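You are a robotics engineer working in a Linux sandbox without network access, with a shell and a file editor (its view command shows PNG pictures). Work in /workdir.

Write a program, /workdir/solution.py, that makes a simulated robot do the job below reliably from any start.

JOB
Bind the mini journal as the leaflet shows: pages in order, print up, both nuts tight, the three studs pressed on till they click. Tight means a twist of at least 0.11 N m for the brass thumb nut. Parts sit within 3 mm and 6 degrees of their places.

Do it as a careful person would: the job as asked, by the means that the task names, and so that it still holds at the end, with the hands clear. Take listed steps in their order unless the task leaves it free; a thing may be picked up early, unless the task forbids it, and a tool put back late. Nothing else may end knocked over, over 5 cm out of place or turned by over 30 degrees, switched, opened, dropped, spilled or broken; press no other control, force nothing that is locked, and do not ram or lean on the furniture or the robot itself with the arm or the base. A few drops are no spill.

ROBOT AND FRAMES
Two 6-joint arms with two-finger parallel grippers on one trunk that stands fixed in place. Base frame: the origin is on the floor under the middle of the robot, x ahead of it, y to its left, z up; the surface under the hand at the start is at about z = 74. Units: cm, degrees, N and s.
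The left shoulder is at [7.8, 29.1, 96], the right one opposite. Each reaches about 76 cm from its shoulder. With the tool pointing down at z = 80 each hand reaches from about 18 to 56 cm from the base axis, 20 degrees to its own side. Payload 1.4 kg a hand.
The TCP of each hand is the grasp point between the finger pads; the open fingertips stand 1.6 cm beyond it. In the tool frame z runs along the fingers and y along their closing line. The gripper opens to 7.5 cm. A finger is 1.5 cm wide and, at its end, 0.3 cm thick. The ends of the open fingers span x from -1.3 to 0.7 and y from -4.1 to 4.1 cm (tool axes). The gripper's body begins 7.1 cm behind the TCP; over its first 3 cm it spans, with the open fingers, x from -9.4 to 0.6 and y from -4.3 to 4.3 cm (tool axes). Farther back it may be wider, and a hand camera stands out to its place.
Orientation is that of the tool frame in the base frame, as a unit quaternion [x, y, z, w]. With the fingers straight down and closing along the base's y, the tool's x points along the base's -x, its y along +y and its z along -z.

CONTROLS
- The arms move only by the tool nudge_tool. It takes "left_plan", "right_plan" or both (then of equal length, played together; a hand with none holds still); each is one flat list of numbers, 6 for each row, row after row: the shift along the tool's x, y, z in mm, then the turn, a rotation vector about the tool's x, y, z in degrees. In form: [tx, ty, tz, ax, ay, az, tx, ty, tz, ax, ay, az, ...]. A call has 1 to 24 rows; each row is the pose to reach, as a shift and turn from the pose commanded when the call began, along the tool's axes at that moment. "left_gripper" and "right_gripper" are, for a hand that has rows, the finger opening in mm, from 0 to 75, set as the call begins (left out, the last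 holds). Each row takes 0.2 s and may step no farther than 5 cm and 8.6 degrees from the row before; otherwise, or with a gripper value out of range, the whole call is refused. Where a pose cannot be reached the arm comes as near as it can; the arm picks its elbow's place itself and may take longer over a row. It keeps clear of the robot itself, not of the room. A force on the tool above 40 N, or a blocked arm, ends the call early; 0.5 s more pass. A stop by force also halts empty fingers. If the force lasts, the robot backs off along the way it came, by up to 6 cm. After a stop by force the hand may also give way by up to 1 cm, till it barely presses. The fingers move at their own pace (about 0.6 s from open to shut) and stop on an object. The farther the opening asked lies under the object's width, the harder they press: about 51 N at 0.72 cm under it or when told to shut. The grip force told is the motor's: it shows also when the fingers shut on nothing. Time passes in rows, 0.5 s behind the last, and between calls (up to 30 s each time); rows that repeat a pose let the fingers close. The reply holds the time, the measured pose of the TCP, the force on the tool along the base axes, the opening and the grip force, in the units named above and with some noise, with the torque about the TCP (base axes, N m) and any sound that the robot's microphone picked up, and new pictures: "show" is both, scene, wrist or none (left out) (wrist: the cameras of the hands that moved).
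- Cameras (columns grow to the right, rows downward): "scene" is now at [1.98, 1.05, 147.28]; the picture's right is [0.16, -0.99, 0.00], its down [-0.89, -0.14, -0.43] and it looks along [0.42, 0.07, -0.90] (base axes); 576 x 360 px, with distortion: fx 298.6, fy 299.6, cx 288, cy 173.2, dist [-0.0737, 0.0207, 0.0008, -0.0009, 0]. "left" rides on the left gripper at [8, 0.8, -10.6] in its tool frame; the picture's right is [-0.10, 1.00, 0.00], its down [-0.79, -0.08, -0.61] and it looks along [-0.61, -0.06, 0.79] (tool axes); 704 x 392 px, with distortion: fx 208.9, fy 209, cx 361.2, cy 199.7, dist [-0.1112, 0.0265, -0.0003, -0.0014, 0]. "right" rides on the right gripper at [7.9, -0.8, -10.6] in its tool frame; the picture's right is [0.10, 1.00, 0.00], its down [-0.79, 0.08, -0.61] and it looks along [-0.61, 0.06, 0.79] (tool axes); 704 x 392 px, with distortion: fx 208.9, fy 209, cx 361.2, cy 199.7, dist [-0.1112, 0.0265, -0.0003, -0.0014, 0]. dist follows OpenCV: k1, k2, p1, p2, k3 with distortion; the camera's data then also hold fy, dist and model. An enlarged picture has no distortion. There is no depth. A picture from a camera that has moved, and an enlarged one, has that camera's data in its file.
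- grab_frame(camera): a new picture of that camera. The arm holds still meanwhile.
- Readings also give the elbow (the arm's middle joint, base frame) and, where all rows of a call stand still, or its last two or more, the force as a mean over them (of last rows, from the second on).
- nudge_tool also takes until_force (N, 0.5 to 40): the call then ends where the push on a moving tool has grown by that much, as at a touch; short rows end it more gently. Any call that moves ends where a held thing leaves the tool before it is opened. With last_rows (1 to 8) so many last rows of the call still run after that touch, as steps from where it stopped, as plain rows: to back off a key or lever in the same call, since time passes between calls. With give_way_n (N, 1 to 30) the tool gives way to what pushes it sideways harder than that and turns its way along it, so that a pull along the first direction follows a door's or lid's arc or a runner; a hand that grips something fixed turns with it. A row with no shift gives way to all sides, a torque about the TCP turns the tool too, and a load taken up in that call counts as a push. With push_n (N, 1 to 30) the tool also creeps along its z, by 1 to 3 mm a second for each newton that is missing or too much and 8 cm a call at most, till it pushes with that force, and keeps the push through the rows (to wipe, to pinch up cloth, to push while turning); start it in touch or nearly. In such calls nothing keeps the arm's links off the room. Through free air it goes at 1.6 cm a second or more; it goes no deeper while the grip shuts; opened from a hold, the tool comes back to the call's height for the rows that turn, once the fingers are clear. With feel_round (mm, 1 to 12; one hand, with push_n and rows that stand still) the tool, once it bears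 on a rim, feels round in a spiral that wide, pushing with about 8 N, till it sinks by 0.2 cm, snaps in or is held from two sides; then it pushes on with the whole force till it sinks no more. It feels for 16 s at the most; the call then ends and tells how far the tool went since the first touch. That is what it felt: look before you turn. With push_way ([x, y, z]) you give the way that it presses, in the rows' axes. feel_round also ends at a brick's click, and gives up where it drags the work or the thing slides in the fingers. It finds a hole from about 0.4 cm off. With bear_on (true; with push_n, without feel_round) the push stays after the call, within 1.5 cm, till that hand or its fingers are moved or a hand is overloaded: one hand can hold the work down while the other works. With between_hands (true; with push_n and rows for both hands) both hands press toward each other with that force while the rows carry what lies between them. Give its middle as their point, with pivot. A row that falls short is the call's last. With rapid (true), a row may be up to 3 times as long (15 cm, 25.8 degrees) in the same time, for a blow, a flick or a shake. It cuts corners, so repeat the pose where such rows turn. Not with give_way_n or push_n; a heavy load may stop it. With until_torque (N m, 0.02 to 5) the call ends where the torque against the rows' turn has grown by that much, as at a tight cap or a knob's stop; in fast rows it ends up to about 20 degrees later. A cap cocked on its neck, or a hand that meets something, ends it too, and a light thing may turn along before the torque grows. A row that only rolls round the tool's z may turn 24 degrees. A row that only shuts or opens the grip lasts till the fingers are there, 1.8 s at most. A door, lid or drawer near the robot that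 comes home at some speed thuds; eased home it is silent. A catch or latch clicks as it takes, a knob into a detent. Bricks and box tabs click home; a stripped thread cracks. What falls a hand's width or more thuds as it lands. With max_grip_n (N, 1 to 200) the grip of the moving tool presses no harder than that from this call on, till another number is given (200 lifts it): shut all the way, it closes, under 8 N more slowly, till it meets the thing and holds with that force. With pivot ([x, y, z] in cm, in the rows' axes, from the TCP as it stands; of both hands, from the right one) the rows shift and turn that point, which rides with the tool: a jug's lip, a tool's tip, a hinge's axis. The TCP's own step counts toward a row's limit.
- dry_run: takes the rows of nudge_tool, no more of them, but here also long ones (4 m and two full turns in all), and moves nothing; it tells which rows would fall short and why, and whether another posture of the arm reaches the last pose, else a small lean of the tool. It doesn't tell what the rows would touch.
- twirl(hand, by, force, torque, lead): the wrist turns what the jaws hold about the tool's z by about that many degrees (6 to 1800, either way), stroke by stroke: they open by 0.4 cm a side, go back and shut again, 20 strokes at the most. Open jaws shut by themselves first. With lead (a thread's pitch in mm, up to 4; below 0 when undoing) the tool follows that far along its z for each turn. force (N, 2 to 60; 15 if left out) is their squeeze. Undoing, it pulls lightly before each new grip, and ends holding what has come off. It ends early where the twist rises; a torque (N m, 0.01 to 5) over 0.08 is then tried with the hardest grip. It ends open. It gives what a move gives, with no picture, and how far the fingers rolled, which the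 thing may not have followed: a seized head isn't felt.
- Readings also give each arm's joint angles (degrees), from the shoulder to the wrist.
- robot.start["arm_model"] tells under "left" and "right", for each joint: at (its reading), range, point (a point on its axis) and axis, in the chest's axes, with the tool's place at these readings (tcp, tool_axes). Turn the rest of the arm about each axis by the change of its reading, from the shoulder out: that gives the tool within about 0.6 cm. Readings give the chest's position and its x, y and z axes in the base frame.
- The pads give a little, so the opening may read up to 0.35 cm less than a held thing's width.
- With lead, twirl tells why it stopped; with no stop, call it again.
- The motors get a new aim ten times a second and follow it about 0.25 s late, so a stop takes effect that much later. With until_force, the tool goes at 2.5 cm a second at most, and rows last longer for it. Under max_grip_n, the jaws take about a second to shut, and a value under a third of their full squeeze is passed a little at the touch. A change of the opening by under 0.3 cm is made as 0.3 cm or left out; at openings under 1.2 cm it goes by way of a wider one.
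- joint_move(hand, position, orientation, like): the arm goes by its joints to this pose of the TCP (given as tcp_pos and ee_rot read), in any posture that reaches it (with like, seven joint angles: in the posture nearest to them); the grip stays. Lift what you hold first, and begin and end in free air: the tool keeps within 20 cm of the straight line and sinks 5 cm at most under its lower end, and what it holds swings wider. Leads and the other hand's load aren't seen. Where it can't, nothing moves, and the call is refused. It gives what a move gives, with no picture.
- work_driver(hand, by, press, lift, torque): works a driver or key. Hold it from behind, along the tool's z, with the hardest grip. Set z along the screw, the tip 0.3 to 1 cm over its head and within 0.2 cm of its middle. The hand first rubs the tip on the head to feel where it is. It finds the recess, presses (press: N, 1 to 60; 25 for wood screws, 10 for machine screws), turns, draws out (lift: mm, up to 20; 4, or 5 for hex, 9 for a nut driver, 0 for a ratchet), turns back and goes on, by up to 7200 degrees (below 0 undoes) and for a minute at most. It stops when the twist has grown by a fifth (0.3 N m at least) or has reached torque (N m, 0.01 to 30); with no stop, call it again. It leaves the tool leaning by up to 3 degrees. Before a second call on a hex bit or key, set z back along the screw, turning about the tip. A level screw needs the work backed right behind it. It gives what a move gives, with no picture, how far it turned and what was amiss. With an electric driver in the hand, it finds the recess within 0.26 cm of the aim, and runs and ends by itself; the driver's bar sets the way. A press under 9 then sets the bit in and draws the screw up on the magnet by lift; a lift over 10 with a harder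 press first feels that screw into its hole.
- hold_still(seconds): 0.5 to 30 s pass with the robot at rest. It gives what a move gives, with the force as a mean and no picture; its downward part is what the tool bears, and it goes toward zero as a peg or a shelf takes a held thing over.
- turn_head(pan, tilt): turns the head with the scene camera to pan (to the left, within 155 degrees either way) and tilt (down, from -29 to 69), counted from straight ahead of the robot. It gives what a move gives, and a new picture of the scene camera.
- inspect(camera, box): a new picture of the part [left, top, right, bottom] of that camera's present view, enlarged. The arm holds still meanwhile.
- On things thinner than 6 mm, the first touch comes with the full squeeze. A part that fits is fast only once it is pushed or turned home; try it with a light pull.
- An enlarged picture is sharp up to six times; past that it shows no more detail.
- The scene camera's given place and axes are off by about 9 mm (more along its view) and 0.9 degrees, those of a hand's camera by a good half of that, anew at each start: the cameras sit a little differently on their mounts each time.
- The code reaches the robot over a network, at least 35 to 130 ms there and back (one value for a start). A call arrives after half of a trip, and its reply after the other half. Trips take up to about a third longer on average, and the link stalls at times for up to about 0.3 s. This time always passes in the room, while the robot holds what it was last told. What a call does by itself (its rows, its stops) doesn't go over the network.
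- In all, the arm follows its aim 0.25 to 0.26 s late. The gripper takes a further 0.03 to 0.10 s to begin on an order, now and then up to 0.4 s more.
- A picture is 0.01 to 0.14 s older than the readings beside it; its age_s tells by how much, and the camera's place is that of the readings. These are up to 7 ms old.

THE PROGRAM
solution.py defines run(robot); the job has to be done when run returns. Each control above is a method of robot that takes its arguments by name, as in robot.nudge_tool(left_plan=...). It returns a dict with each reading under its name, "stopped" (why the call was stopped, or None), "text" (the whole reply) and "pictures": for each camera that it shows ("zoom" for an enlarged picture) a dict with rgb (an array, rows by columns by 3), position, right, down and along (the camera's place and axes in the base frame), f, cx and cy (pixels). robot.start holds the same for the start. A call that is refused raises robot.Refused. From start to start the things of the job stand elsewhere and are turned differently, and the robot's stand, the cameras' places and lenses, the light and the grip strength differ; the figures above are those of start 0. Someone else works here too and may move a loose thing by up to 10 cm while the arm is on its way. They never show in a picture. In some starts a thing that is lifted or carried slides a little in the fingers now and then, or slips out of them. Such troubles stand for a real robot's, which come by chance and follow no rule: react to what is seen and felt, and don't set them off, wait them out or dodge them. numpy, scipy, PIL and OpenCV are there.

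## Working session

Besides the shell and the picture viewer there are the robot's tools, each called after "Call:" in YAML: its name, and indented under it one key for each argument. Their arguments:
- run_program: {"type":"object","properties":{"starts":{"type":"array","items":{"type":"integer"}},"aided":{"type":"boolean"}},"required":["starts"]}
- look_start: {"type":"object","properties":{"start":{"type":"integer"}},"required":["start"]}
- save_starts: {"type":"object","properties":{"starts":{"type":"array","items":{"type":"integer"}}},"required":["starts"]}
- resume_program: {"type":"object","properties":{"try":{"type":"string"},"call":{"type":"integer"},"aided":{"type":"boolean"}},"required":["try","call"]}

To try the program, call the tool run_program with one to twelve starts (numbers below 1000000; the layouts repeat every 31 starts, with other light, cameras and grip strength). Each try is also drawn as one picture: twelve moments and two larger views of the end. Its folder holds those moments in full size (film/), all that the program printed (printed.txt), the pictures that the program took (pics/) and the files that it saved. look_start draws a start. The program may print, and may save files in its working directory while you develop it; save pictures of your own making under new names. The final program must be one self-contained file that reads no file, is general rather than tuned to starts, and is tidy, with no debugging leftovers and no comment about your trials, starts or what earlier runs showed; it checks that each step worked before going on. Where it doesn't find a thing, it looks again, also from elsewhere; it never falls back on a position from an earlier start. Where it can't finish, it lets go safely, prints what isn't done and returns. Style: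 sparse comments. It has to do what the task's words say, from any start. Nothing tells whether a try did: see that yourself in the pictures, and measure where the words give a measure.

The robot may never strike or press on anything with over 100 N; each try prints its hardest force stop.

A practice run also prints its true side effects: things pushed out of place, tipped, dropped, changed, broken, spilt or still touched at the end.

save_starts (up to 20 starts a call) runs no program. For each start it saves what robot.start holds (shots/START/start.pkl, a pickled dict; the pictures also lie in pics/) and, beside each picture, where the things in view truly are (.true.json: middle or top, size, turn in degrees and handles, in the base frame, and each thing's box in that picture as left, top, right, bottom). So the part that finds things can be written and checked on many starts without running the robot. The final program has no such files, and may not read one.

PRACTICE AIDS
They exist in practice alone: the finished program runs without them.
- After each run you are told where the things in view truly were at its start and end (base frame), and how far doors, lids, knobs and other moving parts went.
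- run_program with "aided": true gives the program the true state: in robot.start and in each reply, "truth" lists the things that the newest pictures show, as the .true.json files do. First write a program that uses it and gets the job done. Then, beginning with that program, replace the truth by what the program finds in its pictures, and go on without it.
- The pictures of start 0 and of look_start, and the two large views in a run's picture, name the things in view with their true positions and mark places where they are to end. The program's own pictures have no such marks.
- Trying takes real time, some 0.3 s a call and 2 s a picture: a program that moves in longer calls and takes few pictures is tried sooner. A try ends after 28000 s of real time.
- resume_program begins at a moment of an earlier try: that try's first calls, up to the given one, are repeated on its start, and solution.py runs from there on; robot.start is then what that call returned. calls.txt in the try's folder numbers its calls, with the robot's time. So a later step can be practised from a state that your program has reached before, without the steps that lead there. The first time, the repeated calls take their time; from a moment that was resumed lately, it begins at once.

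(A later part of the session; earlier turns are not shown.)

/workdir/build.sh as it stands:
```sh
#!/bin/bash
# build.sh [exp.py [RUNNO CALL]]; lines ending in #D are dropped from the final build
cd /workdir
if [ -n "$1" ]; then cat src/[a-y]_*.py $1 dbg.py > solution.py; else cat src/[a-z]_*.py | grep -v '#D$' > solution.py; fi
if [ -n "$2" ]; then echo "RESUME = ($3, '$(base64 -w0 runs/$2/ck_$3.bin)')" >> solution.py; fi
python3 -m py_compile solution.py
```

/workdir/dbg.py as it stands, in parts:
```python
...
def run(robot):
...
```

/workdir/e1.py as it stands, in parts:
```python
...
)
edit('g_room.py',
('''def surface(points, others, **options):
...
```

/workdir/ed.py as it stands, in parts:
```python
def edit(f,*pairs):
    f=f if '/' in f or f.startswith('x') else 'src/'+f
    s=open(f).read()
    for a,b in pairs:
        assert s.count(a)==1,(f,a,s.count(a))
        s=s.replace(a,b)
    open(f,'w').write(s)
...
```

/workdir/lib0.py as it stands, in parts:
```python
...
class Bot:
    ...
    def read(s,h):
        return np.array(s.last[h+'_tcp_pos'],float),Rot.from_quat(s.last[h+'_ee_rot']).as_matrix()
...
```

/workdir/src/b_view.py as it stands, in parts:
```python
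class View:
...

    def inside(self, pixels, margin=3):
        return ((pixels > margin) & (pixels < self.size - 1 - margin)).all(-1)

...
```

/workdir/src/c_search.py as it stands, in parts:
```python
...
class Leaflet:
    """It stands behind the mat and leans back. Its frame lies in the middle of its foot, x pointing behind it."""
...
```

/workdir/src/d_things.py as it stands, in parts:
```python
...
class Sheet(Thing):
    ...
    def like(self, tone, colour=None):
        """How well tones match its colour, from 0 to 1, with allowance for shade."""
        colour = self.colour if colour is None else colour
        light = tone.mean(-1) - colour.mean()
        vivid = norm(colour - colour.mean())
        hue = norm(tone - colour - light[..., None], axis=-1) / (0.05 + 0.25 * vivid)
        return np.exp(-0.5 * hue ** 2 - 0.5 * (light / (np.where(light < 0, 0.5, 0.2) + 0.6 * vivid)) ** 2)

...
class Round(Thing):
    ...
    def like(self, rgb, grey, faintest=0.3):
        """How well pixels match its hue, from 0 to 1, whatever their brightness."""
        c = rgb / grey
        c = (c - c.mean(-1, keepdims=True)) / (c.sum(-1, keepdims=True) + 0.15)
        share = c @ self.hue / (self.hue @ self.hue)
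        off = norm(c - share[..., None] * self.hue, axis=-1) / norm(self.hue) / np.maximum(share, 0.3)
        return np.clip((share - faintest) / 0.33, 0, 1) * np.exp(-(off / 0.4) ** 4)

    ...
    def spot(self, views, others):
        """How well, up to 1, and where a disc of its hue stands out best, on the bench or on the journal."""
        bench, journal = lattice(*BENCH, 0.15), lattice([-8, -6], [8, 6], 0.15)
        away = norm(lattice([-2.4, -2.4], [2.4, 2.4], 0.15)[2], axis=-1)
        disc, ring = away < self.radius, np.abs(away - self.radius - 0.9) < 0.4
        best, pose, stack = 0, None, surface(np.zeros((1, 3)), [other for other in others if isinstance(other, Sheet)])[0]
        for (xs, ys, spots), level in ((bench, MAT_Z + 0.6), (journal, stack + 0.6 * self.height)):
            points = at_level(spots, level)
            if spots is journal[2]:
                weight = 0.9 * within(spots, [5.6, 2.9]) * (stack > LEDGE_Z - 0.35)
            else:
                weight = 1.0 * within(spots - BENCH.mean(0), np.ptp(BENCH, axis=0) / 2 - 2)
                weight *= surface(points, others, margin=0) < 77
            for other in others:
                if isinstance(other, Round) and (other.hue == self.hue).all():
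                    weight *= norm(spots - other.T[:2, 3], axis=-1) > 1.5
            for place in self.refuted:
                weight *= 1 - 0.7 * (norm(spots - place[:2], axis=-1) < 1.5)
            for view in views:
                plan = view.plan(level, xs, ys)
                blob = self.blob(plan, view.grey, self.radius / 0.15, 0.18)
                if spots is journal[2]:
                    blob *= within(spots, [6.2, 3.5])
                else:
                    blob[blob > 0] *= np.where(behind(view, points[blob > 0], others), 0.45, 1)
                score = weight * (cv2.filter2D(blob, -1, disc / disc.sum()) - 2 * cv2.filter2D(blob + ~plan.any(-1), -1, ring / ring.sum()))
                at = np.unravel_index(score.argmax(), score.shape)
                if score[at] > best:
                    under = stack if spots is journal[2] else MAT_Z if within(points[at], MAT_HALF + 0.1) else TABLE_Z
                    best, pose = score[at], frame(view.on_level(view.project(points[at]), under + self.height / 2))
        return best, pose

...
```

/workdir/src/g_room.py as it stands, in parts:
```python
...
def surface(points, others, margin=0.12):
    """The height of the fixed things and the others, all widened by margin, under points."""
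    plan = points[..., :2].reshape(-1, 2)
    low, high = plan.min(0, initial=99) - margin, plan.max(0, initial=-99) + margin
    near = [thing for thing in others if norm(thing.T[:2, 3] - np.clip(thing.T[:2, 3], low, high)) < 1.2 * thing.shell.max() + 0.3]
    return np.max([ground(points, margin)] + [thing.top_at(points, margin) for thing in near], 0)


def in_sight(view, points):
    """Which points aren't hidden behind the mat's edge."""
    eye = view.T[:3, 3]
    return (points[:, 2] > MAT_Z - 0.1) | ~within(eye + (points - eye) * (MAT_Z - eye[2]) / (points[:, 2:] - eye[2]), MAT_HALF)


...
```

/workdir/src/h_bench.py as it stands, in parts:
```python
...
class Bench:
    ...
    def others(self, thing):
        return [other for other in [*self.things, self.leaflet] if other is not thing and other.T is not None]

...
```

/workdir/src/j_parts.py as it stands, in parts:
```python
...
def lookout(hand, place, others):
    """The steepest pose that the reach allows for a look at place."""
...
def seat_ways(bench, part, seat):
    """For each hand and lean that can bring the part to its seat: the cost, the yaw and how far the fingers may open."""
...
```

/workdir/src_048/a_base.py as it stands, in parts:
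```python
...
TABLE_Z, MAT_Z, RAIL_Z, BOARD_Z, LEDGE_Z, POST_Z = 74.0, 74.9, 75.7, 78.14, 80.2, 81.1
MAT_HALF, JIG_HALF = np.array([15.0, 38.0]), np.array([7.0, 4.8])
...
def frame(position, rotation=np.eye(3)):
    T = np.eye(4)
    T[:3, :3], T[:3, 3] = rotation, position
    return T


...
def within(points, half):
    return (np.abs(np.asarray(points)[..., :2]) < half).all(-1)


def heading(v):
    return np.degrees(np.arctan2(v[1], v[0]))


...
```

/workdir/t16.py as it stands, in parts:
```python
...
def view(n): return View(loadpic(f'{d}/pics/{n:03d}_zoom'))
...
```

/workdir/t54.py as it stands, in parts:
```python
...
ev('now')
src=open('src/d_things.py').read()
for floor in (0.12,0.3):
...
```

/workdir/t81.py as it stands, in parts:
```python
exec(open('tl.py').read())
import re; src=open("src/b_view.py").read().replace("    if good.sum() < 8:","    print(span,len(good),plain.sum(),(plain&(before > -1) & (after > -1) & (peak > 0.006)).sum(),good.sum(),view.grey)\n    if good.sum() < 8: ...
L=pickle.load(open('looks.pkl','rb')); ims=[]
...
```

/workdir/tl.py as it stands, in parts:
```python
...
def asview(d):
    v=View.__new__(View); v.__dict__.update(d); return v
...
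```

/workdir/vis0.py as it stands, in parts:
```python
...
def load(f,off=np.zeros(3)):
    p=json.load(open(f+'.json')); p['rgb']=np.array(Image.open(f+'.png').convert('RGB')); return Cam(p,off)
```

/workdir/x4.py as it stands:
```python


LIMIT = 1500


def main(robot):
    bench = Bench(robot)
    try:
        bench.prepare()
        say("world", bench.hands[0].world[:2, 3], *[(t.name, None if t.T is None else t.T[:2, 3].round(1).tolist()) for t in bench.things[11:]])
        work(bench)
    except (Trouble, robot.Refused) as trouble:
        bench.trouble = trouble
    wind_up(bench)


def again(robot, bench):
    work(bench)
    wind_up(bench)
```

View /workdir/pics/m.png

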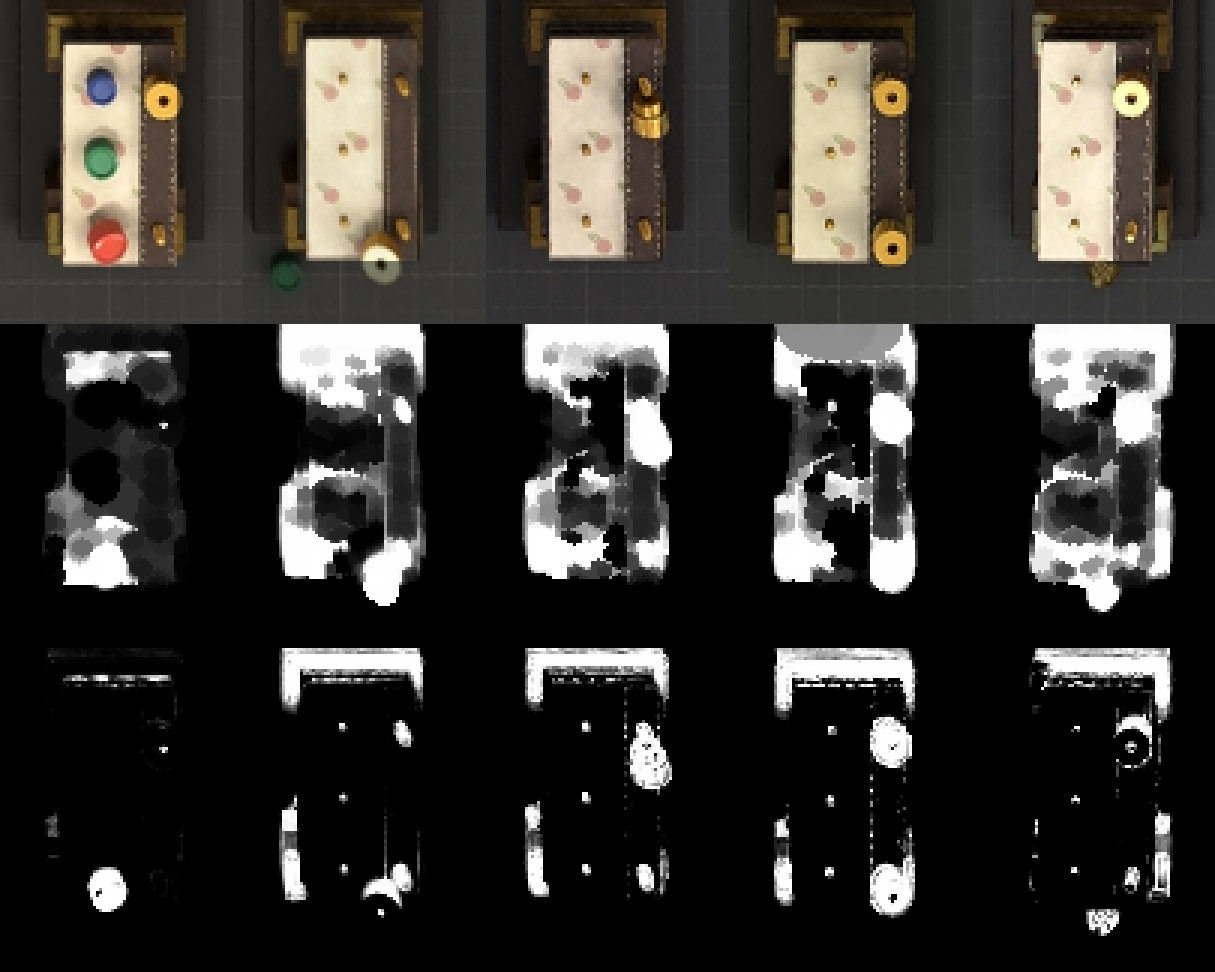

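```bash
cd /workdir; python3 - <<'E'
exec(open('ed.py').read())
edit('b_view.py',('''    def inside(self, pixels, margin=3):''','''    def through(self, points, z):
        """Where the lines of sight through points meet the level z."""
        eye = self.T[:3, 3]
        return eye + (points - eye) * (z - eye[2]) / (points[..., 2:] - eye[2])

    def inside(self, pixels, margin=3):'''))
edit('g_room.py',('''    eye = view.T[:3, 3]
    return (points[:, 2] > MAT_Z - 0.1) | ~within(eye + (points - eye) * (MAT_Z - eye[2]) / (points[:, 2:] - eye[2]), MAT_HALF)''',
'''    return (points[:, 2] > MAT_Z - 0.1) | ~within(view.through(points, MAT_Z), MAT_HALF)'''),
('''    eye = view.T[:3, 3]
    ats = [eye + (points - eye) * (z - eye[2]) / (points[:, 2:] - eye[2]) for z in (75.0, 75.6, 77, 78, 80)]
    return np.any([surface(at, others) >= at[:, 2] for at in ats], axis=0)''',
'''    return np.any([surface(view.through(points, z), others) >= z for z in (75.0, 75.6, 77, 78, 80)], axis=0)'''))
edit('d_things.py',('''                blob = self.blob(plan, view.grey, self.radius / 0.15, 0.18)
                if spots is journal[2]:
                    blob *= within(spots, [6.2, 3.5])
                else:
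''','''                if spots is journal[2]:
                    blob = self.like(plan, view.grey).astype(np.float32) * within(view.through(points, stack), [5.8, 3.0])
                else:
                    blob = self.blob(plan, view.grey, self.radius / 0.15, 0.18)
'''),('weight = 0.9 * within(spots, [5.6, 2.9])','weight = 1.0 * within(spots, [5.6, 2.9])'))
E
timeout 300 python3 -u t84.py
```

```text
48_157 red stud 0.94 [ 4.06 -0.74 80.41] [[3.9, -0.7, 80.7]] 0.6
48_157 far nut 0.99 [ 19.37 -23.67  74.7 ] [[19.2, -23.6, 74.7], [-3.5, 1.9, 80.8]] 0.6
48_162 near nut 0.69 [ 3.65  1.53 80.66] [[16.7, 0.8, 74.7], [4.7, 0.9, 80.7]] 0.6
48_176 near nut 0.8 [-2.21  1.98 80.66] [[-13.6, -8.7, 75.6], [-2.6, 2.0, 80.9]] 0.7
48_183 far nut 0.92 [ 4.08  2.12 80.66] [[-3.5, 1.9, 80.8], [3.7, 1.9, 81.3]] 0.6
48_174 far nut 0.74 [ 9.03 -0.24 75.6 ] [[9.8, -4.3, 75.6], [-3.5, 1.9, 80.8]] 0.6
```

```bash
cd /workdir; (timeout 1500 python3 -u t84.py all > t84.out 2>&1 &) ; cat t36.py; cat t34.py; cat dbg.py
```

```text
exec(open('tl.py').read())
L=pickle.load(open('layouts.pkl','rb'))
def fake(k):
    R=Replay('35_30'); b=Bench(R); red=[x for x in L[k] if x['name']=='red page'][0]
    o=np.round((np.array(red['centre'][:2])-[-7.5,23]-[2.5,3.5])/5)*5+[2.5,3.5]
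    for h in b.hands: h.world=frame([-o[0],-o[1],0])
    for i,s in enumerate(b.sheets): s.T=frame([0,POST_Y-s.holes[0,1],b.level(i+1)])
    nn=iter(b.nuts)
    for x in L[k]:
        if 'nut' in x['name']: t=next(nn)
        elif 'stud' in x['name']: t=[s for s in b.studs if s.name.split()[0] in x['name']][0]
        else: continue
        p=np.array(x['centre'])-[*o,0]; t.T=frame(p,turn([0,x['tilt']*np.sign(p[0]),0]))
    return b,o
if __name__=='__main__':
  notes=[]
  def say(*a): notes.append(a)
  for k in map(int,sys.argv[1:]):
    b,o=fake(k); print('layout',k,o); t0=time.time()
    for i,t in enumerate(b.nuts+b.studs):
        seat=frame([(-3.6,3.6)[i],POST_Y,80.82] if i<2 else [3.6*(i-3),PEG_Y,80.41])
        if t.T is None: print('  missing',t.name); t.T=seat; continue
        seats=seat_ways(b,t,seat); line=f'  {t.name[:6]} {t.T[:2,3]} t{tilt(t.T):.0f}:'
        for step in range(5):
            try: (_,h,lean,yaw,bank,goal,w,ex),stop=part_route(b,t,seats)
            except Trouble as e: line+=' NOWAY'; break
            line+=f' {h.side[0]} l{lean} y{yaw-h.bearing(t.T[:3,3]):.0f} b{h.elbow(goal):.0f} c{notes[-1][9]:.1f} w{w:.1f}+{ex} low{lowest(goal)-t.T[2,3]:.2f}'
            if stop is None: line+=f' -> seat c{seats[h,lean][0]:.1f} y{seats[h,lean][1]:.0f} x{seats[h,lean][2]}'; break
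            T=stop@inv(goal)@t.T; e=tilt(T); line+=f' -> l{notes[-1][11]} {stop[:2,3].round()} t{e:.0f} |'
            r=0 if e<50 else 90 if e<130 else 180
            t.T=frame([*T[:2,3],MAT_Z+(t.radius if r==90 else t.height/2)],turn([0,0,heading(T[:3,2])])@turn([0,r,0]))
        t.T=seat
        if i<2: h,g=stroke_plan(b,seat); line+=f' strokes {h.side[0]} l{180-tilt(g[0]):.0f} {7.5*len(g)-7.5}'
        if 'NOWAY' in line or '|' in line or len(sys.argv)<4: print(line)
    if len(sys.argv)<4: print('  %.0fs'%(time.time()-t0))
exec(open('tl.py').read())
pics=pickle.load(open('pics36.pkl','rb')); ims=[]; rng=np.random.default_rng(0)
bad={('36_27',39),('36_27',54),('36_8',65),('36_8',70),('37_0',62),('37_0',65)}
groups={}
for a in pics:
    if (a['run'],a['call']) in bad or (a['run']=='37_10' and 'red' in a['name']): continue
    groups.setdefault((a['run'],a['name'],tuple(a['p'])),[]).append(a)
sc=[]
for g in groups.values():
    a=g[0]; part=nuts()[0] if 'nut' in a['name'] else [s for s in studs() if s.name.split()[0] in a['name']][0]
    vs=[getview(b['run'],b['call']) for b in g[:2]]; v=vs[-1]; p=np.array(a['p'])+np.r_[rng.normal(0,.4,2),0]
    try: T=part.size_up(vs,p,[])
    except Trouble: T=None
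    fits=part.fits; s,su,F=fits[0]; e=tilt(F); off=F[:3,3]-a['p']
    rival=[f[0] for f in fits if f[2][:3,2]@F[:3,2]<.8]
    ok=T is not None and abs(e-a['tilt'])<20 and norm(off)<.45
    sc.append((s,su,s-max(rival+[0]),ok))
    if not ok or a['tilt']>20 or sc[-1][2]<.2:
        print(len(ims),'ok ' if ok else 'BAD',a['run'],a['call'],part.name,'true',a['tilt'],'lean',a['lean'],'got %.0f %.0f'%(e,heading(F[:3,2])),off,'%.2f %.2f margin %.2f'%sc[-1][:3])
sc=np.array(sc); print(len(sc),sc[:,3].sum(),np.percentile(sc[sc[:,3]>0,:3],[0,5,50],axis=0))


import base64, io, pickle, sys, traceback, zlib

RESUME = None
LIMIT = globals().get('LIMIT', 1300)


class Enough(BaseException):
    pass


def freeze(obj, robot):
    class P(pickle.Pickler):
        def persistent_id(self, o):
            if o is robot:
                return "robot"
            if isinstance(o, type) and globals().get(o.__name__) is o and o.__name__ not in ("Rotation",):
                return "class " + o.__name__
            if isinstance(o, np.ndarray) and o.size > 60000:
                return "big"
    f = io.BytesIO()
    P(f).dump(obj)
    return zlib.compress(f.getvalue())


def thaw(data, robot):
    class U(pickle.Unpickler):
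        def persistent_load(self, k):
            return robot if k == "robot" else None if k == "big" else globals()[k[6:]]
    return U(io.BytesIO(zlib.decompress(data))).load()


class Spy:
    def __init__(self, robot, first=0):
        self.robot, self.start, self.Refused = robot, robot.start, robot.Refused
        self.log = [("start", {}, self.lean(robot.start))]
        self.out = open("dbg.txt", "w")
        self.t, self.first = 0, first

    def lean(self, r):
        return {a: ({c: {x: y for x, y in p.items() if x != "rgb"} for c, p in b.items()} if a == "pictures" else b) for a, b in r.items()}

    def __getattr__(self, name):
        def call(**k):
            if len(self.log) > LIMIT:
                raise Enough
            try:
                r = getattr(self.robot, name)(**k)
            except self.Refused as e:
                self.log.append((name, k, {"refused": str(e)}))
                self.say("REFUSED", name, str(e)[:200])
                raise
            self.t = r.get("time_s", self.t)
            self.log.append((name, k, self.lean(r)))
            return r
        return call

    def say(self, *a):
        with np.printoptions(precision=2, suppress=True, linewidth=200):
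            print(f"[{self.first + len(self.log) - 1} {self.t:.0f}]", *[round(float(x), 2) if isinstance(x, (float, np.floating)) else x for x in a], file=self.out, flush=True)

    def mark(self, obj):
        n = self.first + len(self.log) - 1
        open(f"ck_{n}.bin", "wb").write(freeze(obj, self))
        self.say("CHECKPOINT", n)

    def truth(self, name):
        for _, _, r in self.log[::-1]:
            t = r.get("truth")
            t = t["things"] if isinstance(t, dict) else t or []
            t = [x for x in t if name in x["name"]]
            if t:
                return [(x["centre"], x["yaw"], x["tilt"]) for x in t]


def run(robot):
    global say, mark
    spy = Spy(robot, RESUME[0] if RESUME else 0)
    say, mark = spy.say, spy.mark
    seen, plain = {}, View.__init__

    def noting(view, picture):
        plain(view, picture)
        seen[spy.first + len(spy.log) - 1] = view.__dict__
        for k in list(seen)[-40:-39]:
            seen[k] = dict(seen[k], rgb=None)
    View.__init__ = noting
    try:
        if RESUME:
            again(spy, thaw(base64.b64decode(RESUME[1]), spy))
        else:
            main(spy)
    except Enough:
        print('CALL LIMIT')
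    except Exception:
        say(traceback.format_exc())
        print("EXC", traceback.format_exc().splitlines()[-1])
    finally:
        pickle.dump(spy.log, open("log.pkl", "wb"))
        pickle.dump({k: dict(v, rgb=None) for k, v in seen.items()}, open("views.pkl", "wb"))
```

```bash
cd /workdir; python3 - <<'E'
s=open('t36.py').read()
s=s.replace("    nn=iter(b.nuts)\n","""    nn=iter(b.nuts)
    H=dict(pickle.load(open('heads2.pkl','rb'))); run=[r for r in H if int(r.split('_')[1])%31==k]
    if run:
        v=asview(H[run[0]][3]); v.rgb=v.rgb.astype(np.float32); b.leaflet=Leaflet(v)
    else:
        b.leaflet=Leaflet.__new__(Leaflet); b.leaflet.T=frame([22,0,TABLE_Z])
    print('leaflet',run,b.leaflet.T[:2,3],heading(b.leaflet.T[:3,0]))
""").replace("seats=seat_ways(b,t,seat); line=","seats=seat_ways(b,t,seat); lk=[h.side[0] for h in b.hands if lookout(h,t.T[:3,3],b.others(t)) is not None]; line=str(lk)+")
open('t36.py','w').write(s)
E
sed -i 's/len(sys.argv)<4/True/g' t36.py; timeout 560 python3 -u t36.py 27 2 7 8 25 20 22 29; cat t84.out
```

```text
leaflet ['46_151', '48_182'] [20.4  11.76] -6.000000000000001
layout 27 [37.5  3.5]
['l', 'r']  near n [ 17.  -20.2] t0: r l0 y115 b62 c1.7 w1.8+1.6 low-0.25 -> seat c0.2 y102 x1.3 strokes l l14 150.0
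['l', 'r']  far nu [16.  -9.5] t90: r l20 y-27 b60 c0.5 w1.8+1.6 low-0.50 -> l20 [-10.  -8.] t90 | r l-35 y60 b78 c1.2 w1.8+1.6 low-0.50 -> l51 [-11.  -1.] t4 | l l0 y311 b107 c0.8 w1.8+1.6 low-0.25 -> seat c0.0 y-35 x1.3 strokes l l14 150.0
['r']  blue s [-16.1 -32.7] t0: r l-25 y-3 b129 c3.0 w1.5+1.6 low0.00 -> l-25 [-10.  -3.] t0 | l l0 y344 b97 c1.3 w1.5+1.6 low-0.25 -> seat c0.0 y-45 x1.3
['l', 'r']  green  [-16.2 -18.6] t0: r l-15 y-44 b129 c1.5 w1.7+1.6 low-0.25 -> l-15 [-10.  -3.] t0 | l l0 y354 b95 c1.2 w1.7+1.6 low-0.25 -> seat c0.0 y-41 x1.3
['l', 'r']  red st [-3.7 -8.3] t0: l l0 y331 b66 c1.3 w1.9+1.6 low-0.25 -> seat c0.2 y-68 x1.3
  59s
leaflet ['48_157'] [21.98  6.  ] -4.0
layout 2 [42.5  8.5]
['l', 'r']  near n [ 17.  -15.6] t0: r l30 y-3 b60 c0.9 w1.8+1.6 low-0.25 -> seat c3.0 y51 x1.3 strokes l l14 150.0
['l', 'r']  far nu [16.8 -3.5] t0: l l30 y345 b52 c1.4 w1.8+1.6 low-0.25 -> seat c3.0 y-26 x1.3 strokes l l14 150.0
['r']  blue s [  2.7 -37.9] t0: r l15 y-1 b107 c1.5 w1.5+1.6 low-0.25 -> seat c1.6 y64 x1.3
['l', 'r']  green  [-16.2   5.7] t0: l l-10 y38 b121 c1.4 w1.7+1.6 low-0.25 -> l-10 [-2. 28.] t0 | l l0 y-1 b98 c1.2 w1.7+1.6 low-0.25 -> seat c0.0 y-32 x1.3
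['l', 'r']  red st [16.7  6.3] t0: l l20 y356 b50 c2.1 w1.9+1.6 low-0.25 -> seat c2.1 y-59 x1.3
  46s
leaflet ['48_162'] [21.92 -0.  ] 6.000000000000001
layout 7 [47.5 13.5]
['l', 'r']  near n [16.7  0.8] t0: l l35 y355 b60 c0.9 w1.8+1.6 low-0.25 -> l35 [-8. 24.] t0 | l l0 y-3 b101 c0.6 w1.8+1.6 low-0.25 -> seat c0.0 y-21 x1.3 strokes l l14 150.0
['l', 'r']  far nu [14.1  6.6] t0: l l25 y360 b56 c1.0 w1.8+1.6 low-0.25 -> seat c2.5 y-18 x1.3 strokes l l14 150.0
['l', 'r']  blue s [-10.4 -37.4] t0: r l0 y-1 b110 c1.2 w1.5+1.6 low-0.25 -> l0 [-13.  -7.] t0 | l l0 y359 b92 c1.2 w1.5+1.6 low-0.25 -> seat c0.1 y-40 x1.3
['l', 'r']  green  [ 9.5 -3.1] t0: l l20 y31 b49 c2.2 w1.7+1.6 low-0.25 -> seat c2.0 y-23 x1.3
['l', 'r']  red st [-7.  -8.5] t0: l l10 y356 b88 c1.4 w1.9+1.6 low-0.25 -> seat c1.1 y-51 x1.3
  63s
leaflet ['44_8', '45_39'] [23.04  2.5 ] 5.0
layout 8 [52.5  8.5]
['l', 'r']  near n [ 16.3 -12.6] t0: r l49 y-12 b43 c1.9 w1.8+1.6 low-0.25 -> l49 [-13.  -1.] t0 | l l0 y343 b82 c0.6 w1.8+1.6 low-0.25 -> seat c0.6 y45 x1.3 strokes l l14 150.0
['l', 'r']  far nu [-11.5  -6.6] t0: l l20 y359 b96 c0.8 w1.8+1.6 low-0.25 -> seat c2.5 y-21 x1.3 strokes l l32 105.0
['r']  blue s [ -9.1 -36.8] t0: r l0 y-3 b92 c1.2 w1.5+1.6 low-0.25 -> l0 [-13.  -7.] t0 | l l10 y360 b82 c1.4 w1.5+1.6 low-0.25 -> seat c1.1 y-43 x1.3
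['l', 'r']  green  [-16.5   0.6] t180: l l51 y385 b149 c1.6 w1.7+1.6 low-0.25 -> l-35 [-13.   6.] t94 | l l-30 y90 b98 c0.7 w1.7+1.6 low-0.50 -> l51 [-14.   3.] t9 | l l15 y358 b110 c1.5 w1.7+1.6 low-0.25 -> seat c2.0 y-26 x1.3
['l', 'r']  red st [ 0.3 -8.1] t0: l l25 y362 b63 c1.7 w1.9+1.6 low-0.25 -> seat c2.9 y-54 x1.3
  81s
leaflet ['44_25', '45_56'] [22.58 -1.25] 6.000000000000001
layout 25 [52.5  8.5]
['l', 'r']  near n [16.8 -8.2] t0: r l51 y-6 b27 c4.6 w1.8+1.6 low-0.25 -> l51 [-14.  -8.] t0 | l l0 y360 b63 c0.5 w1.8+1.6 low-0.25 -> seat c0.6 y45 x1.3 strokes l l14 150.0
['l', 'r']  far nu [-16.6  -9.4] t90: l l51 y46 b122 c1.2 w1.8+1.6 low-0.50 -> l-35 [-13.   6.] t4 | l l20 y363 b120 c0.8 w1.8+1.6 low-0.25 -> seat c2.5 y-21 x1.3 strokes l l32 105.0
['r']  blue s [ -0.8 -35.2] t0: r l0 y316 b61 c1.4 w1.5+1.6 low-0.25 -> l0 [-13.  -7.] t0 | l l10 y360 b82 c1.4 w1.5+1.6 low-0.25 -> seat c1.1 y-43 x1.3
['l', 'r']  green  [-4.4 -7.5] t0: l l20 y355 b72 c1.6 w1.7+1.6 low-0.25 -> seat c2.0 y-26 x1.3
['l', 'r']  red st [-16.2 -16.3] t0: l l25 y51 b83 c1.9 w1.9+1.6 low-0.25 -> seat c2.9 y-54 x1.3
  78s
leaflet [] [22.  0.] 0.0
layout 20 [42.5 13.5]
['l', 'r']  near n [ 0.5 -7.9] t0: l l0 y363 b63 c0.6 w1.8+1.6 low-0.25 -> seat c0.0 y-24 x1.3 strokes l l14 150.0
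['l', 'r']  far nu [-10.5   2.7] t0: l l0 y298 b122 c0.9 w1.8+1.6 low-0.25 -> seat c0.0 y-20 x1.3 strokes l l14 150.0
['l', 'r']  blue s [-16.5 -22.9] t0: r l-10 y-36 b112 c1.4 w1.5+1.6 low-0.25 -> l-10 [ -7. -11.] t0 | l l0 y373 b84 c1.3 w1.5+1.6 low-0.25 -> seat c0.1 y-43 x1.3
['l', 'r']  green  [-10.4  -8.3] t0: l l0 y354 b99 c1.2 w1.7+1.6 low-0.25 -> seat c0.0 y-26 x1.3
['l', 'r']  red st [11.4  1.2] t0: l l0 y108 b61 c1.7 w1.9+1.6 low-0.25 -> seat c0.1 y-39 x1.3
  61s
leaflet [] [22.  0.] 0.0
layout 22 [37.5  8.5]
['l', 'r']  near n [ 0.1 -8. ] t0: l l0 y363 b68 c0.6 w1.8+1.6 low-0.25 -> seat c0.0 y-35 x1.3 strokes l l14 150.0
['l', 'r']  far nu [17.4 -0.8] t0: l l0 y245 b41 c2.1 w1.8+1.6 low-0.25 -> seat c0.0 y-29 x1.3 strokes l l14 150.0
['l', 'r']  blue s [  2.3 -35. ] t0: r l5 y4 b109 c1.3 w1.5+1.6 low-0.25 -> seat c0.8 y103 x1.3
['l', 'r']  green  [-4.6 -7.7] t0: l l0 y357 b85 c1.2 w1.7+1.6 low-0.25 -> seat c0.0 y-36 x1.3
['l', 'r']  red st [10.9 -3.9] t0: l l0 y261 b62 c1.7 w1.9+1.6 low-0.25 -> seat c0.1 y-48 x1.3
  52s
leaflet [] [22.  0.] 0.0
layout 29 [37.5  3.5]
['l', 'r']  near n [14.6  4.8] t0: l l0 y115 b60 c1.1 w1.8+1.6 low-0.25 -> seat c0.0 y-41 x1.3 strokes l l14 150.0
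['l', 'r']  far nu [ 0.2 -7.9] t0: l l0 y297 b61 c0.9 w1.8+1.6 low-0.25 -> seat c0.0 y-35 x1.3 strokes l l14 150.0
['r']  blue s [ -5.1 -30.6] t0: r l0 y4 b125 c1.2 w1.5+1.6 low-0.25 -> seat c0.1 y79 x1.3
['l', 'r']  green  [9.2 7.5] t0: l l0 y365 b60 c1.2 w1.7+1.6 low-0.25 -> seat c0.0 y-41 x1.3
['l', 'r']  red st [ 5.2 -8.4] t0: l l0 y264 b53 c2.0 w1.9+1.6 low-0.25 -> seat c0.2 y-68 x1.3
  50s
48_157 red stud 0.94 [ 4.06 -0.74 80.41] [[3.9, -0.7, 80.7]] 0.6
48_157 far nut 0.99 [ 19.37 -23.67  74.7 ] [[19.2, -23.6, 74.7], [-3.5, 1.9, 80.8]] 0.6
48_162 near nut 0.69 [ 3.65  1.53 80.66] [[16.7, 0.8, 74.7], [4.7, 0.9, 80.7]] 0.6
48_176 near nut 0.8 [-2.21  1.98 80.66] [[-13.6, -8.7, 75.6], [-2.6, 2.0, 80.9]] 0.6
48_183 far nut 0.92 [ 4.08  2.12 80.66] [[-3.5, 1.9, 80.8], [3.7, 1.9, 81.3]] 0.5
48_174 far nut 0.74 [ 9.03 -0.24 75.6 ] [[9.8, -4.3, 75.6], [-3.5, 1.9, 80.8]] 0.5
44_0 
44_10 
44_25 
44_4  green stud 0.65 0.0
44_6 
44_8 
45_37 
45_39 
45_44 
45_48  blue stud 0.91 0.7
45_56  green stud 0.71 0.0
45_61 
46_125  cover 0.69 0.0 green stud 0.72 0.0
46_127 
46_129 
46_133  green stud 0.72 0.0
46_136 
```

```bash
cd /workdir; pkill -f t84.py; ./build.sh x4.py; cp -r src src_049
```

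```text
(no output)
```

Call:
run_program:
  starts: [219,224,244,237,239,246]
  aided: true

```text
start 219: the program ran to its end; ended at 1142 s after 715 calls; force stops 0; side effects: none; picture: runs/049_start219/film.png
truly, at the start (base frame, cm): red page middle [35.0, 31.5, 75.8], turned -90.0 degrees; yellow page middle [50.0, -5.4, 75.8], turned -90.0 degrees; blue page middle [50.0, 40.5, 75.8], turned -90.0 degrees; brown page middle [35.0, -14.4, 75.8], turned -90.0 degrees; pink page middle [50.0, 22.5, 75.8], turned -90.0 degrees; green page middle [35.0, 40.6, 75.8], turned -90.0 degrees; orange page middle [35.0, -5.5, 75.8], turned -90.0 degrees; purple page middle [50.0, 31.6, 75.8], turned -90.0 degrees; teal page middle [35.0, 22.5, 75.8], turned -90.0 degrees; rose-printed cover middle [50.0, -14.5, 76.0], turned -90.0 degrees; dark spine strip middle [50.0, -23.0, 75.8], turned -90.0 degrees; red cover stud middle [59.2, 14.8, 74.4], turned -23.0 degrees; green cover stud middle [26.3, 14.2, 74.4], turned -108.0 degrees; blue cover stud middle [45.2, -29.4, 75.3], turned 93.0 degrees; brass thumb nut middle [59.5, -7.1, 74.7], turned 102.0 degrees; brass thumb nut middle [59.3, 5.0, 74.7], turned 133.0 degrees
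truly, at the end (base frame, cm): red page middle [42.5, 8.6, 78.2], turned -90.0 degrees; yellow page middle [42.5, 8.7, 78.4], turned -90.0 degrees; blue page middle [42.5, 8.6, 78.5], turned -90.0 degrees; brown page middle [42.5, 8.7, 78.8], turned -90.0 degrees; pink page middle [42.4, 8.6, 79.0], turned -90.0 degrees; green page middle [42.5, 8.7, 79.1], turned -90.0 degrees; orange page middle [42.5, 8.6, 79.3], turned -90.0 degrees; purple page middle [42.4, 8.7, 79.5], turned -90.0 degrees; teal page middle [42.5, 8.6, 79.6], turned -90.0 degrees; rose-printed cover middle [42.4, 8.6, 80.0], turned -90.0 degrees; dark spine strip middle [42.4, 10.5, 80.0], turned -90.0 degrees; red cover stud middle [46.0, 7.6, 80.4], turned -62.0 degrees; green cover stud middle [42.4, 7.6, 80.4], turned 164.0 degrees; blue cover stud middle [38.8, 7.6, 80.4], turned 157.0 degrees; brass thumb nut middle [46.1, 10.4, 80.8], turned 60.0 degrees; brass thumb nut middle [38.9, 10.5, 80.8], turned 62.0 degrees
The journal is bound.

start 224: the program ran to its end; ended at 1379 s after 836 calls; force stops 1, the hardest at 40 N; side effects: none; picture: runs/049_start224/film.png
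truly, at the start (base frame, cm): red page middle [40.0, 36.5, 75.8], turned -90.0 degrees; yellow page middle [55.0, -0.4, 75.8], turned -90.0 degrees; blue page middle [55.0, 45.5, 75.8], turned -90.0 degrees; brown page middle [40.0, -9.4, 75.8], turned -90.0 degrees; pink page middle [55.0, 27.5, 75.8], turned -90.0 degrees; green page middle [40.0, 45.6, 75.8], turned -90.0 degrees; orange page middle [40.0, -0.5, 75.8], turned -90.0 degrees; purple page middle [55.0, 36.6, 75.8], turned -90.0 degrees; teal page middle [40.0, 27.5, 75.8], turned -90.0 degrees; rose-printed cover middle [55.0, -9.5, 76.0], turned -90.0 degrees; dark spine strip middle [55.0, -18.0, 75.8], turned -90.0 degrees; red cover stud middle [40.5, 5.0, 75.3], turned -23.0 degrees; blue cover stud middle [37.1, -23.9, 75.3], turned -8.0 degrees; brass thumb nut middle [64.2, 14.3, 74.7], turned -5.0 degrees; brass thumb nut middle [61.6, 20.1, 75.6], turned -139.0 degrees; journal back board middle [47.5, 13.5, 79.5], turned -90.0 degrees
truly, at the end (base frame, cm): red page middle [47.4, 13.6, 78.2], turned -91.0 degrees; yellow page middle [47.5, 13.7, 78.4], turned -91.0 degrees; blue page middle [47.4, 13.6, 78.5], turned -91.0 degrees; brown page middle [47.5, 13.6, 78.8], turned -91.0 degrees; pink page middle [47.5, 13.6, 79.0], turned -91.0 degrees; green page middle [47.5, 13.7, 79.1], turned -91.0 degrees; orange page middle [47.4, 13.6, 79.3], turned -91.0 degrees; purple page middle [47.5, 13.7, 79.5], turned -91.0 degrees; teal page middle [47.5, 13.6, 79.6], turned -91.0 degrees; rose-printed cover middle [47.4, 13.6, 80.0], turned -91.0 degrees; dark spine strip middle [47.5, 15.5, 80.0], turned -91.0 degrees; red cover stud middle [51.0, 12.5, 80.4], turned -75.0 degrees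; green cover stud middle [45.6, 12.8, 80.8], turned -4.0 degrees; blue cover stud middle [43.8, 12.6, 80.4], turned 36.0 degrees; brass thumb nut middle [51.1, 15.5, 80.8], turned -53.0 degrees; brass thumb nut middle [43.9, 15.5, 80.8], turned 151.0 degrees
Not done: green stud (the green stud is nowhere to be seen).

start 244: the program ran to its end; ended at 1299 s after 767 calls; force stops 0; side effects: none; picture: runs/049_start244/film.png
truly, at the start (base frame, cm): red page middle [30.0, 26.5, 75.8], turned -90.0 degrees; yellow page middle [45.0, -10.4, 75.8], turned -90.0 degrees; blue page middle [45.0, 35.5, 75.8], turned -90.0 degrees; brown page middle [30.0, -19.4, 75.8], turned -90.0 degrees; pink page middle [45.0, 17.5, 75.8], turned -90.0 degrees; green page middle [30.0, 35.6, 75.8], turned -90.0 degrees; orange page middle [30.0, -10.5, 75.8], turned -90.0 degrees; purple page middle [45.0, 26.6, 75.8], turned -90.0 degrees; teal page middle [30.0, 17.5, 75.8], turned -90.0 degrees; rose-printed cover middle [45.0, -19.5, 76.0], turned -90.0 degrees; dark spine strip middle [45.0, -28.0, 75.8], turned -90.0 degrees; red cover stud middle [33.8, -4.8, 75.3], turned 86.0 degrees; green cover stud middle [21.3, -15.1, 74.4], turned -42.0 degrees; blue cover stud middle [21.4, -29.1, 74.4], turned -66.0 degrees; brass thumb nut middle [54.5, -16.7, 74.7], turned 175.0 degrees; brass thumb nut middle [53.5, -5.9, 74.8], turned 99.0 degrees
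truly, at the end (base frame, cm): red page middle [37.6, 3.5, 78.2], turned -91.0 degrees; yellow page middle [37.5, 3.5, 78.4], turned -91.0 degrees; blue page middle [37.5, 3.5, 78.5], turned -91.0 degrees; brown page middle [37.6, 3.5, 78.8], turned -91.0 degrees; pink page middle [37.6, 3.5, 79.0], turned -91.0 degrees; green page middle [37.6, 3.5, 79.1], turned -91.0 degrees; orange page middle [37.6, 3.5, 79.3], turned -91.0 degrees; purple page middle [37.6, 3.6, 79.5], turned -91.0 degrees; teal page middle [37.5, 3.5, 79.6], turned -91.0 degrees; rose-printed cover middle [37.5, 3.5, 80.0], turned -90.0 degrees; dark spine strip middle [37.6, 5.4, 80.0], turned -90.0 degrees; red cover stud middle [41.1, 2.4, 80.4], turned 102.0 degrees; green cover stud middle [37.5, 2.5, 80.4], turned 36.0 degrees; blue cover stud middle [33.9, 2.5, 80.4], turned 75.0 degrees; brass thumb nut middle [41.2, 5.4, 80.8], turned 142.0 degrees; brass thumb nut middle [34.0, 5.4, 80.8], turned 99.0 degrees
The journal is bound.

start 237: the program ran to its end; ended at 1126 s after 684 calls; force stops 0; side effects: none; picture: runs/049_start237/film.png
truly, at the start (base frame, cm): red page middle [35.0, 36.5, 75.8], turned -90.0 degrees; yellow page middle [50.0, -0.4, 75.8], turned -90.0 degrees; blue page middle [50.0, 45.5, 75.8], turned -90.0 degrees; brown page middle [35.0, -9.5, 75.8], turned -90.0 degrees; pink page middle [50.0, 27.5, 75.8], turned -90.0 degrees; green page middle [35.0, 45.6, 75.8], turned -90.0 degrees; orange page middle [35.0, -0.5, 75.8], turned -90.0 degrees; purple page middle [50.0, 36.6, 75.8], turned -90.0 degrees; teal page middle [35.0, 27.5, 75.8], turned -90.0 degrees; rose-printed cover middle [50.0, -9.5, 76.0],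 turned -90.0 degrees; dark spine strip middle [50.0, -18.0, 75.8], turned -90.0 degrees; red cover stud middle [53.9, 14.7, 75.3], turned -18.0 degrees; green cover stud middle [32.1, 5.2, 75.3], turned -2.0 degrees; blue cover stud middle [26.0, -9.4, 74.4], turned 30.0 degrees; brass thumb nut middle [43.0, 5.6, 75.6], turned -132.0 degrees; brass thumb nut middle [32.0, 16.2, 75.6], turned -39.0 degrees
truly, at the end (base frame, cm): red page middle [42.5, 13.5, 78.2], turned -90.0 degrees; yellow page middle [42.6, 13.5, 78.4], turned -90.0 degrees; blue page middle [42.5, 13.5, 78.5], turned -91.0 degrees; brown page middle [42.5, 13.5, 78.8], turned -90.0 degrees; pink page middle [42.5, 13.5, 79.0], turned -90.0 degrees; green page middle [42.5, 13.6, 79.1], turned -90.0 degrees; orange page middle [42.5, 13.5, 79.3], turned -90.0 degrees; purple page middle [42.5, 13.6, 79.5], turned -91.0 degrees; teal page middle [42.6, 13.5, 79.6], turned -91.0 degrees; rose-printed cover middle [42.6, 13.5, 80.0], turned -91.0 degrees; dark spine strip middle [42.5, 15.4, 80.0], turned -91.0 degrees; red cover stud middle [46.1, 12.4, 80.4], turned -146.0 degrees; green cover stud middle [42.5, 12.5, 80.4], turned 23.0 degrees; blue cover stud middle [38.9, 12.5, 80.4], turned 144.0 degrees; brass thumb nut middle [46.2, 15.4, 80.8], turned 173.0 degrees; brass thumb nut middle [39.0, 15.4, 80.8], turned -30.0 degrees
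The journal is bound.

start 239: the program ran to its end; ended at 1141 s after 653 calls; force stops 0; side effects: none; picture: runs/049_start239/film.png
truly, at the start (base frame, cm): red page middle [30.0, 31.5, 75.8], turned -90.0 degrees; yellow page middle [45.0, -5.4, 75.8], turned -90.0 degrees; blue page middle [45.0, 40.5, 75.8], turned -90.0 degrees; brown page middle [30.0, -14.4, 75.8], turned -90.0 degrees; pink page middle [45.0, 22.5, 75.8], turned -90.0 degrees; green page middle [30.0, 40.6, 75.8], turned -90.0 degrees; orange page middle [30.0, -5.5, 75.8], turned -90.0 degrees; purple page middle [45.0, 31.6, 75.8], turned -90.0 degrees; teal page middle [30.0, 22.5, 75.8], turned -90.0 degrees; rose-printed cover middle [45.0, -14.5, 76.0], turned -90.0 degrees; dark spine strip middle [45.0, -23.0, 75.8], turned -90.0 degrees; red cover stud middle [48.4, 4.6, 75.3], turned 52.0 degrees; green cover stud middle [32.9, 0.8, 75.3], turned 106.0 degrees; blue cover stud middle [39.8, -26.5, 75.3], turned 31.0 degrees; brass thumb nut middle [37.6, 0.5, 75.6], turned 146.0 degrees; brass thumb nut middle [54.9, 7.8, 74.7], turned 46.0 degrees
truly, at the end (base frame, cm): red page middle [37.5, 8.6, 78.2], turned -91.0 degrees; yellow page middle [37.6, 8.6, 78.4], turned -90.0 degrees; blue page middle [37.5, 8.5, 78.5], turned -90.0 degrees; brown page middle [37.5, 8.6, 78.8], turned -90.0 degrees; pink page middle [37.6, 8.5, 79.0], turned -90.0 degrees; green page middle [37.6, 8.7, 79.1], turned -90.0 degrees; orange page middle [37.6, 8.6, 79.3], turned -90.0 degrees; purple page middle [37.6, 8.6, 79.5], turned -90.0 degrees; teal page middle [37.6, 8.5, 79.6], turned -90.0 degrees; rose-printed cover middle [37.6, 8.5, 80.0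], turned -90.0 degrees; dark spine strip middle [37.6, 10.4, 80.0], turned -90.0 degrees; red cover stud middle [41.2, 7.5, 80.4], turned 121.0 degrees; green cover stud middle [37.6, 7.5, 80.4], turned 121.0 degrees; blue cover stud middle [34.0, 7.5, 80.4], turned 142.0 degrees; brass thumb nut middle [41.2, 10.5, 80.8], turned 83.0 degrees; brass thumb nut middle [34.0, 10.5, 80.8], turned 93.0 degrees
The journal is bound.

start 246: the program ran to its end; ended at 1145 s after 689 calls; force stops 0; side effects: none; picture: runs/049_start246/film.png
truly, at the start (base frame, cm): red page middle [30.0, 26.5, 75.8], turned -90.0 degrees; yellow page middle [45.0, -10.4, 75.8], turned -90.0 degrees; blue page middle [45.0, 35.5, 75.8], turned -90.0 degrees; brown page middle [30.0, -19.4, 75.8], turned -90.0 degrees; pink page middle [45.0, 17.5, 75.8], turned -90.0 degrees; green page middle [30.0, 35.6, 75.8], turned -90.0 degrees; orange page middle [30.0, -10.5, 75.8], turned -90.0 degrees; purple page middle [45.0, 26.6, 75.8], turned -90.0 degrees; teal page middle [30.0, 17.5, 75.8], turned -90.0 degrees; rose-printed cover middle [45.0, -19.5, 76.0], turned -90.0 degrees; dark spine strip middle [45.0, -28.0, 75.8], turned -90.0 degrees; red cover stud middle [42.7, -4.9, 75.3], turned 88.0 degrees; green cover stud middle [46.7, 11.0, 75.3], turned -59.0 degrees; blue cover stud middle [32.4, -27.1, 75.3], turned 158.0 degrees; brass thumb nut middle [52.1, 8.3, 75.6], turned -52.0 degrees; brass thumb nut middle [37.7, -4.4, 75.6], turned 6.0 degrees
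truly, at the end (base frame, cm): red page middle [37.5, 3.6, 78.2], turned -91.0 degrees; yellow page middle [37.4, 3.7, 78.4], turned -91.0 degrees; blue page middle [37.5, 3.5, 78.5], turned -90.0 degrees; brown page middle [37.5, 3.6, 78.8], turned -90.0 degrees; pink page middle [37.5, 3.6, 79.0], turned -91.0 degrees; green page middle [37.5, 3.7, 79.1], turned -91.0 degrees; orange page middle [37.4, 3.6, 79.3], turned -91.0 degrees; purple page middle [37.4, 3.7, 79.5], turned -91.0 degrees; teal page middle [37.5, 3.6, 79.6], turned -90.0 degrees; rose-printed cover middle [37.4, 3.6, 80.0], turned -90.0 degrees; dark spine strip middle [37.5, 5.5, 80.0], turned -90.0 degrees; red cover stud middle [41.0, 2.6, 80.4], turned 141.0 degrees; green cover stud middle [37.4, 2.6, 80.4], turned -40.0 degrees; blue cover stud middle [33.8, 2.6, 80.4], turned -133.0 degrees; brass thumb nut middle [33.9, 5.5, 80.8], turned -35.0 degrees; brass thumb nut middle [41.1, 5.4, 80.8], turned 22.0 degrees
The journal is bound.
```

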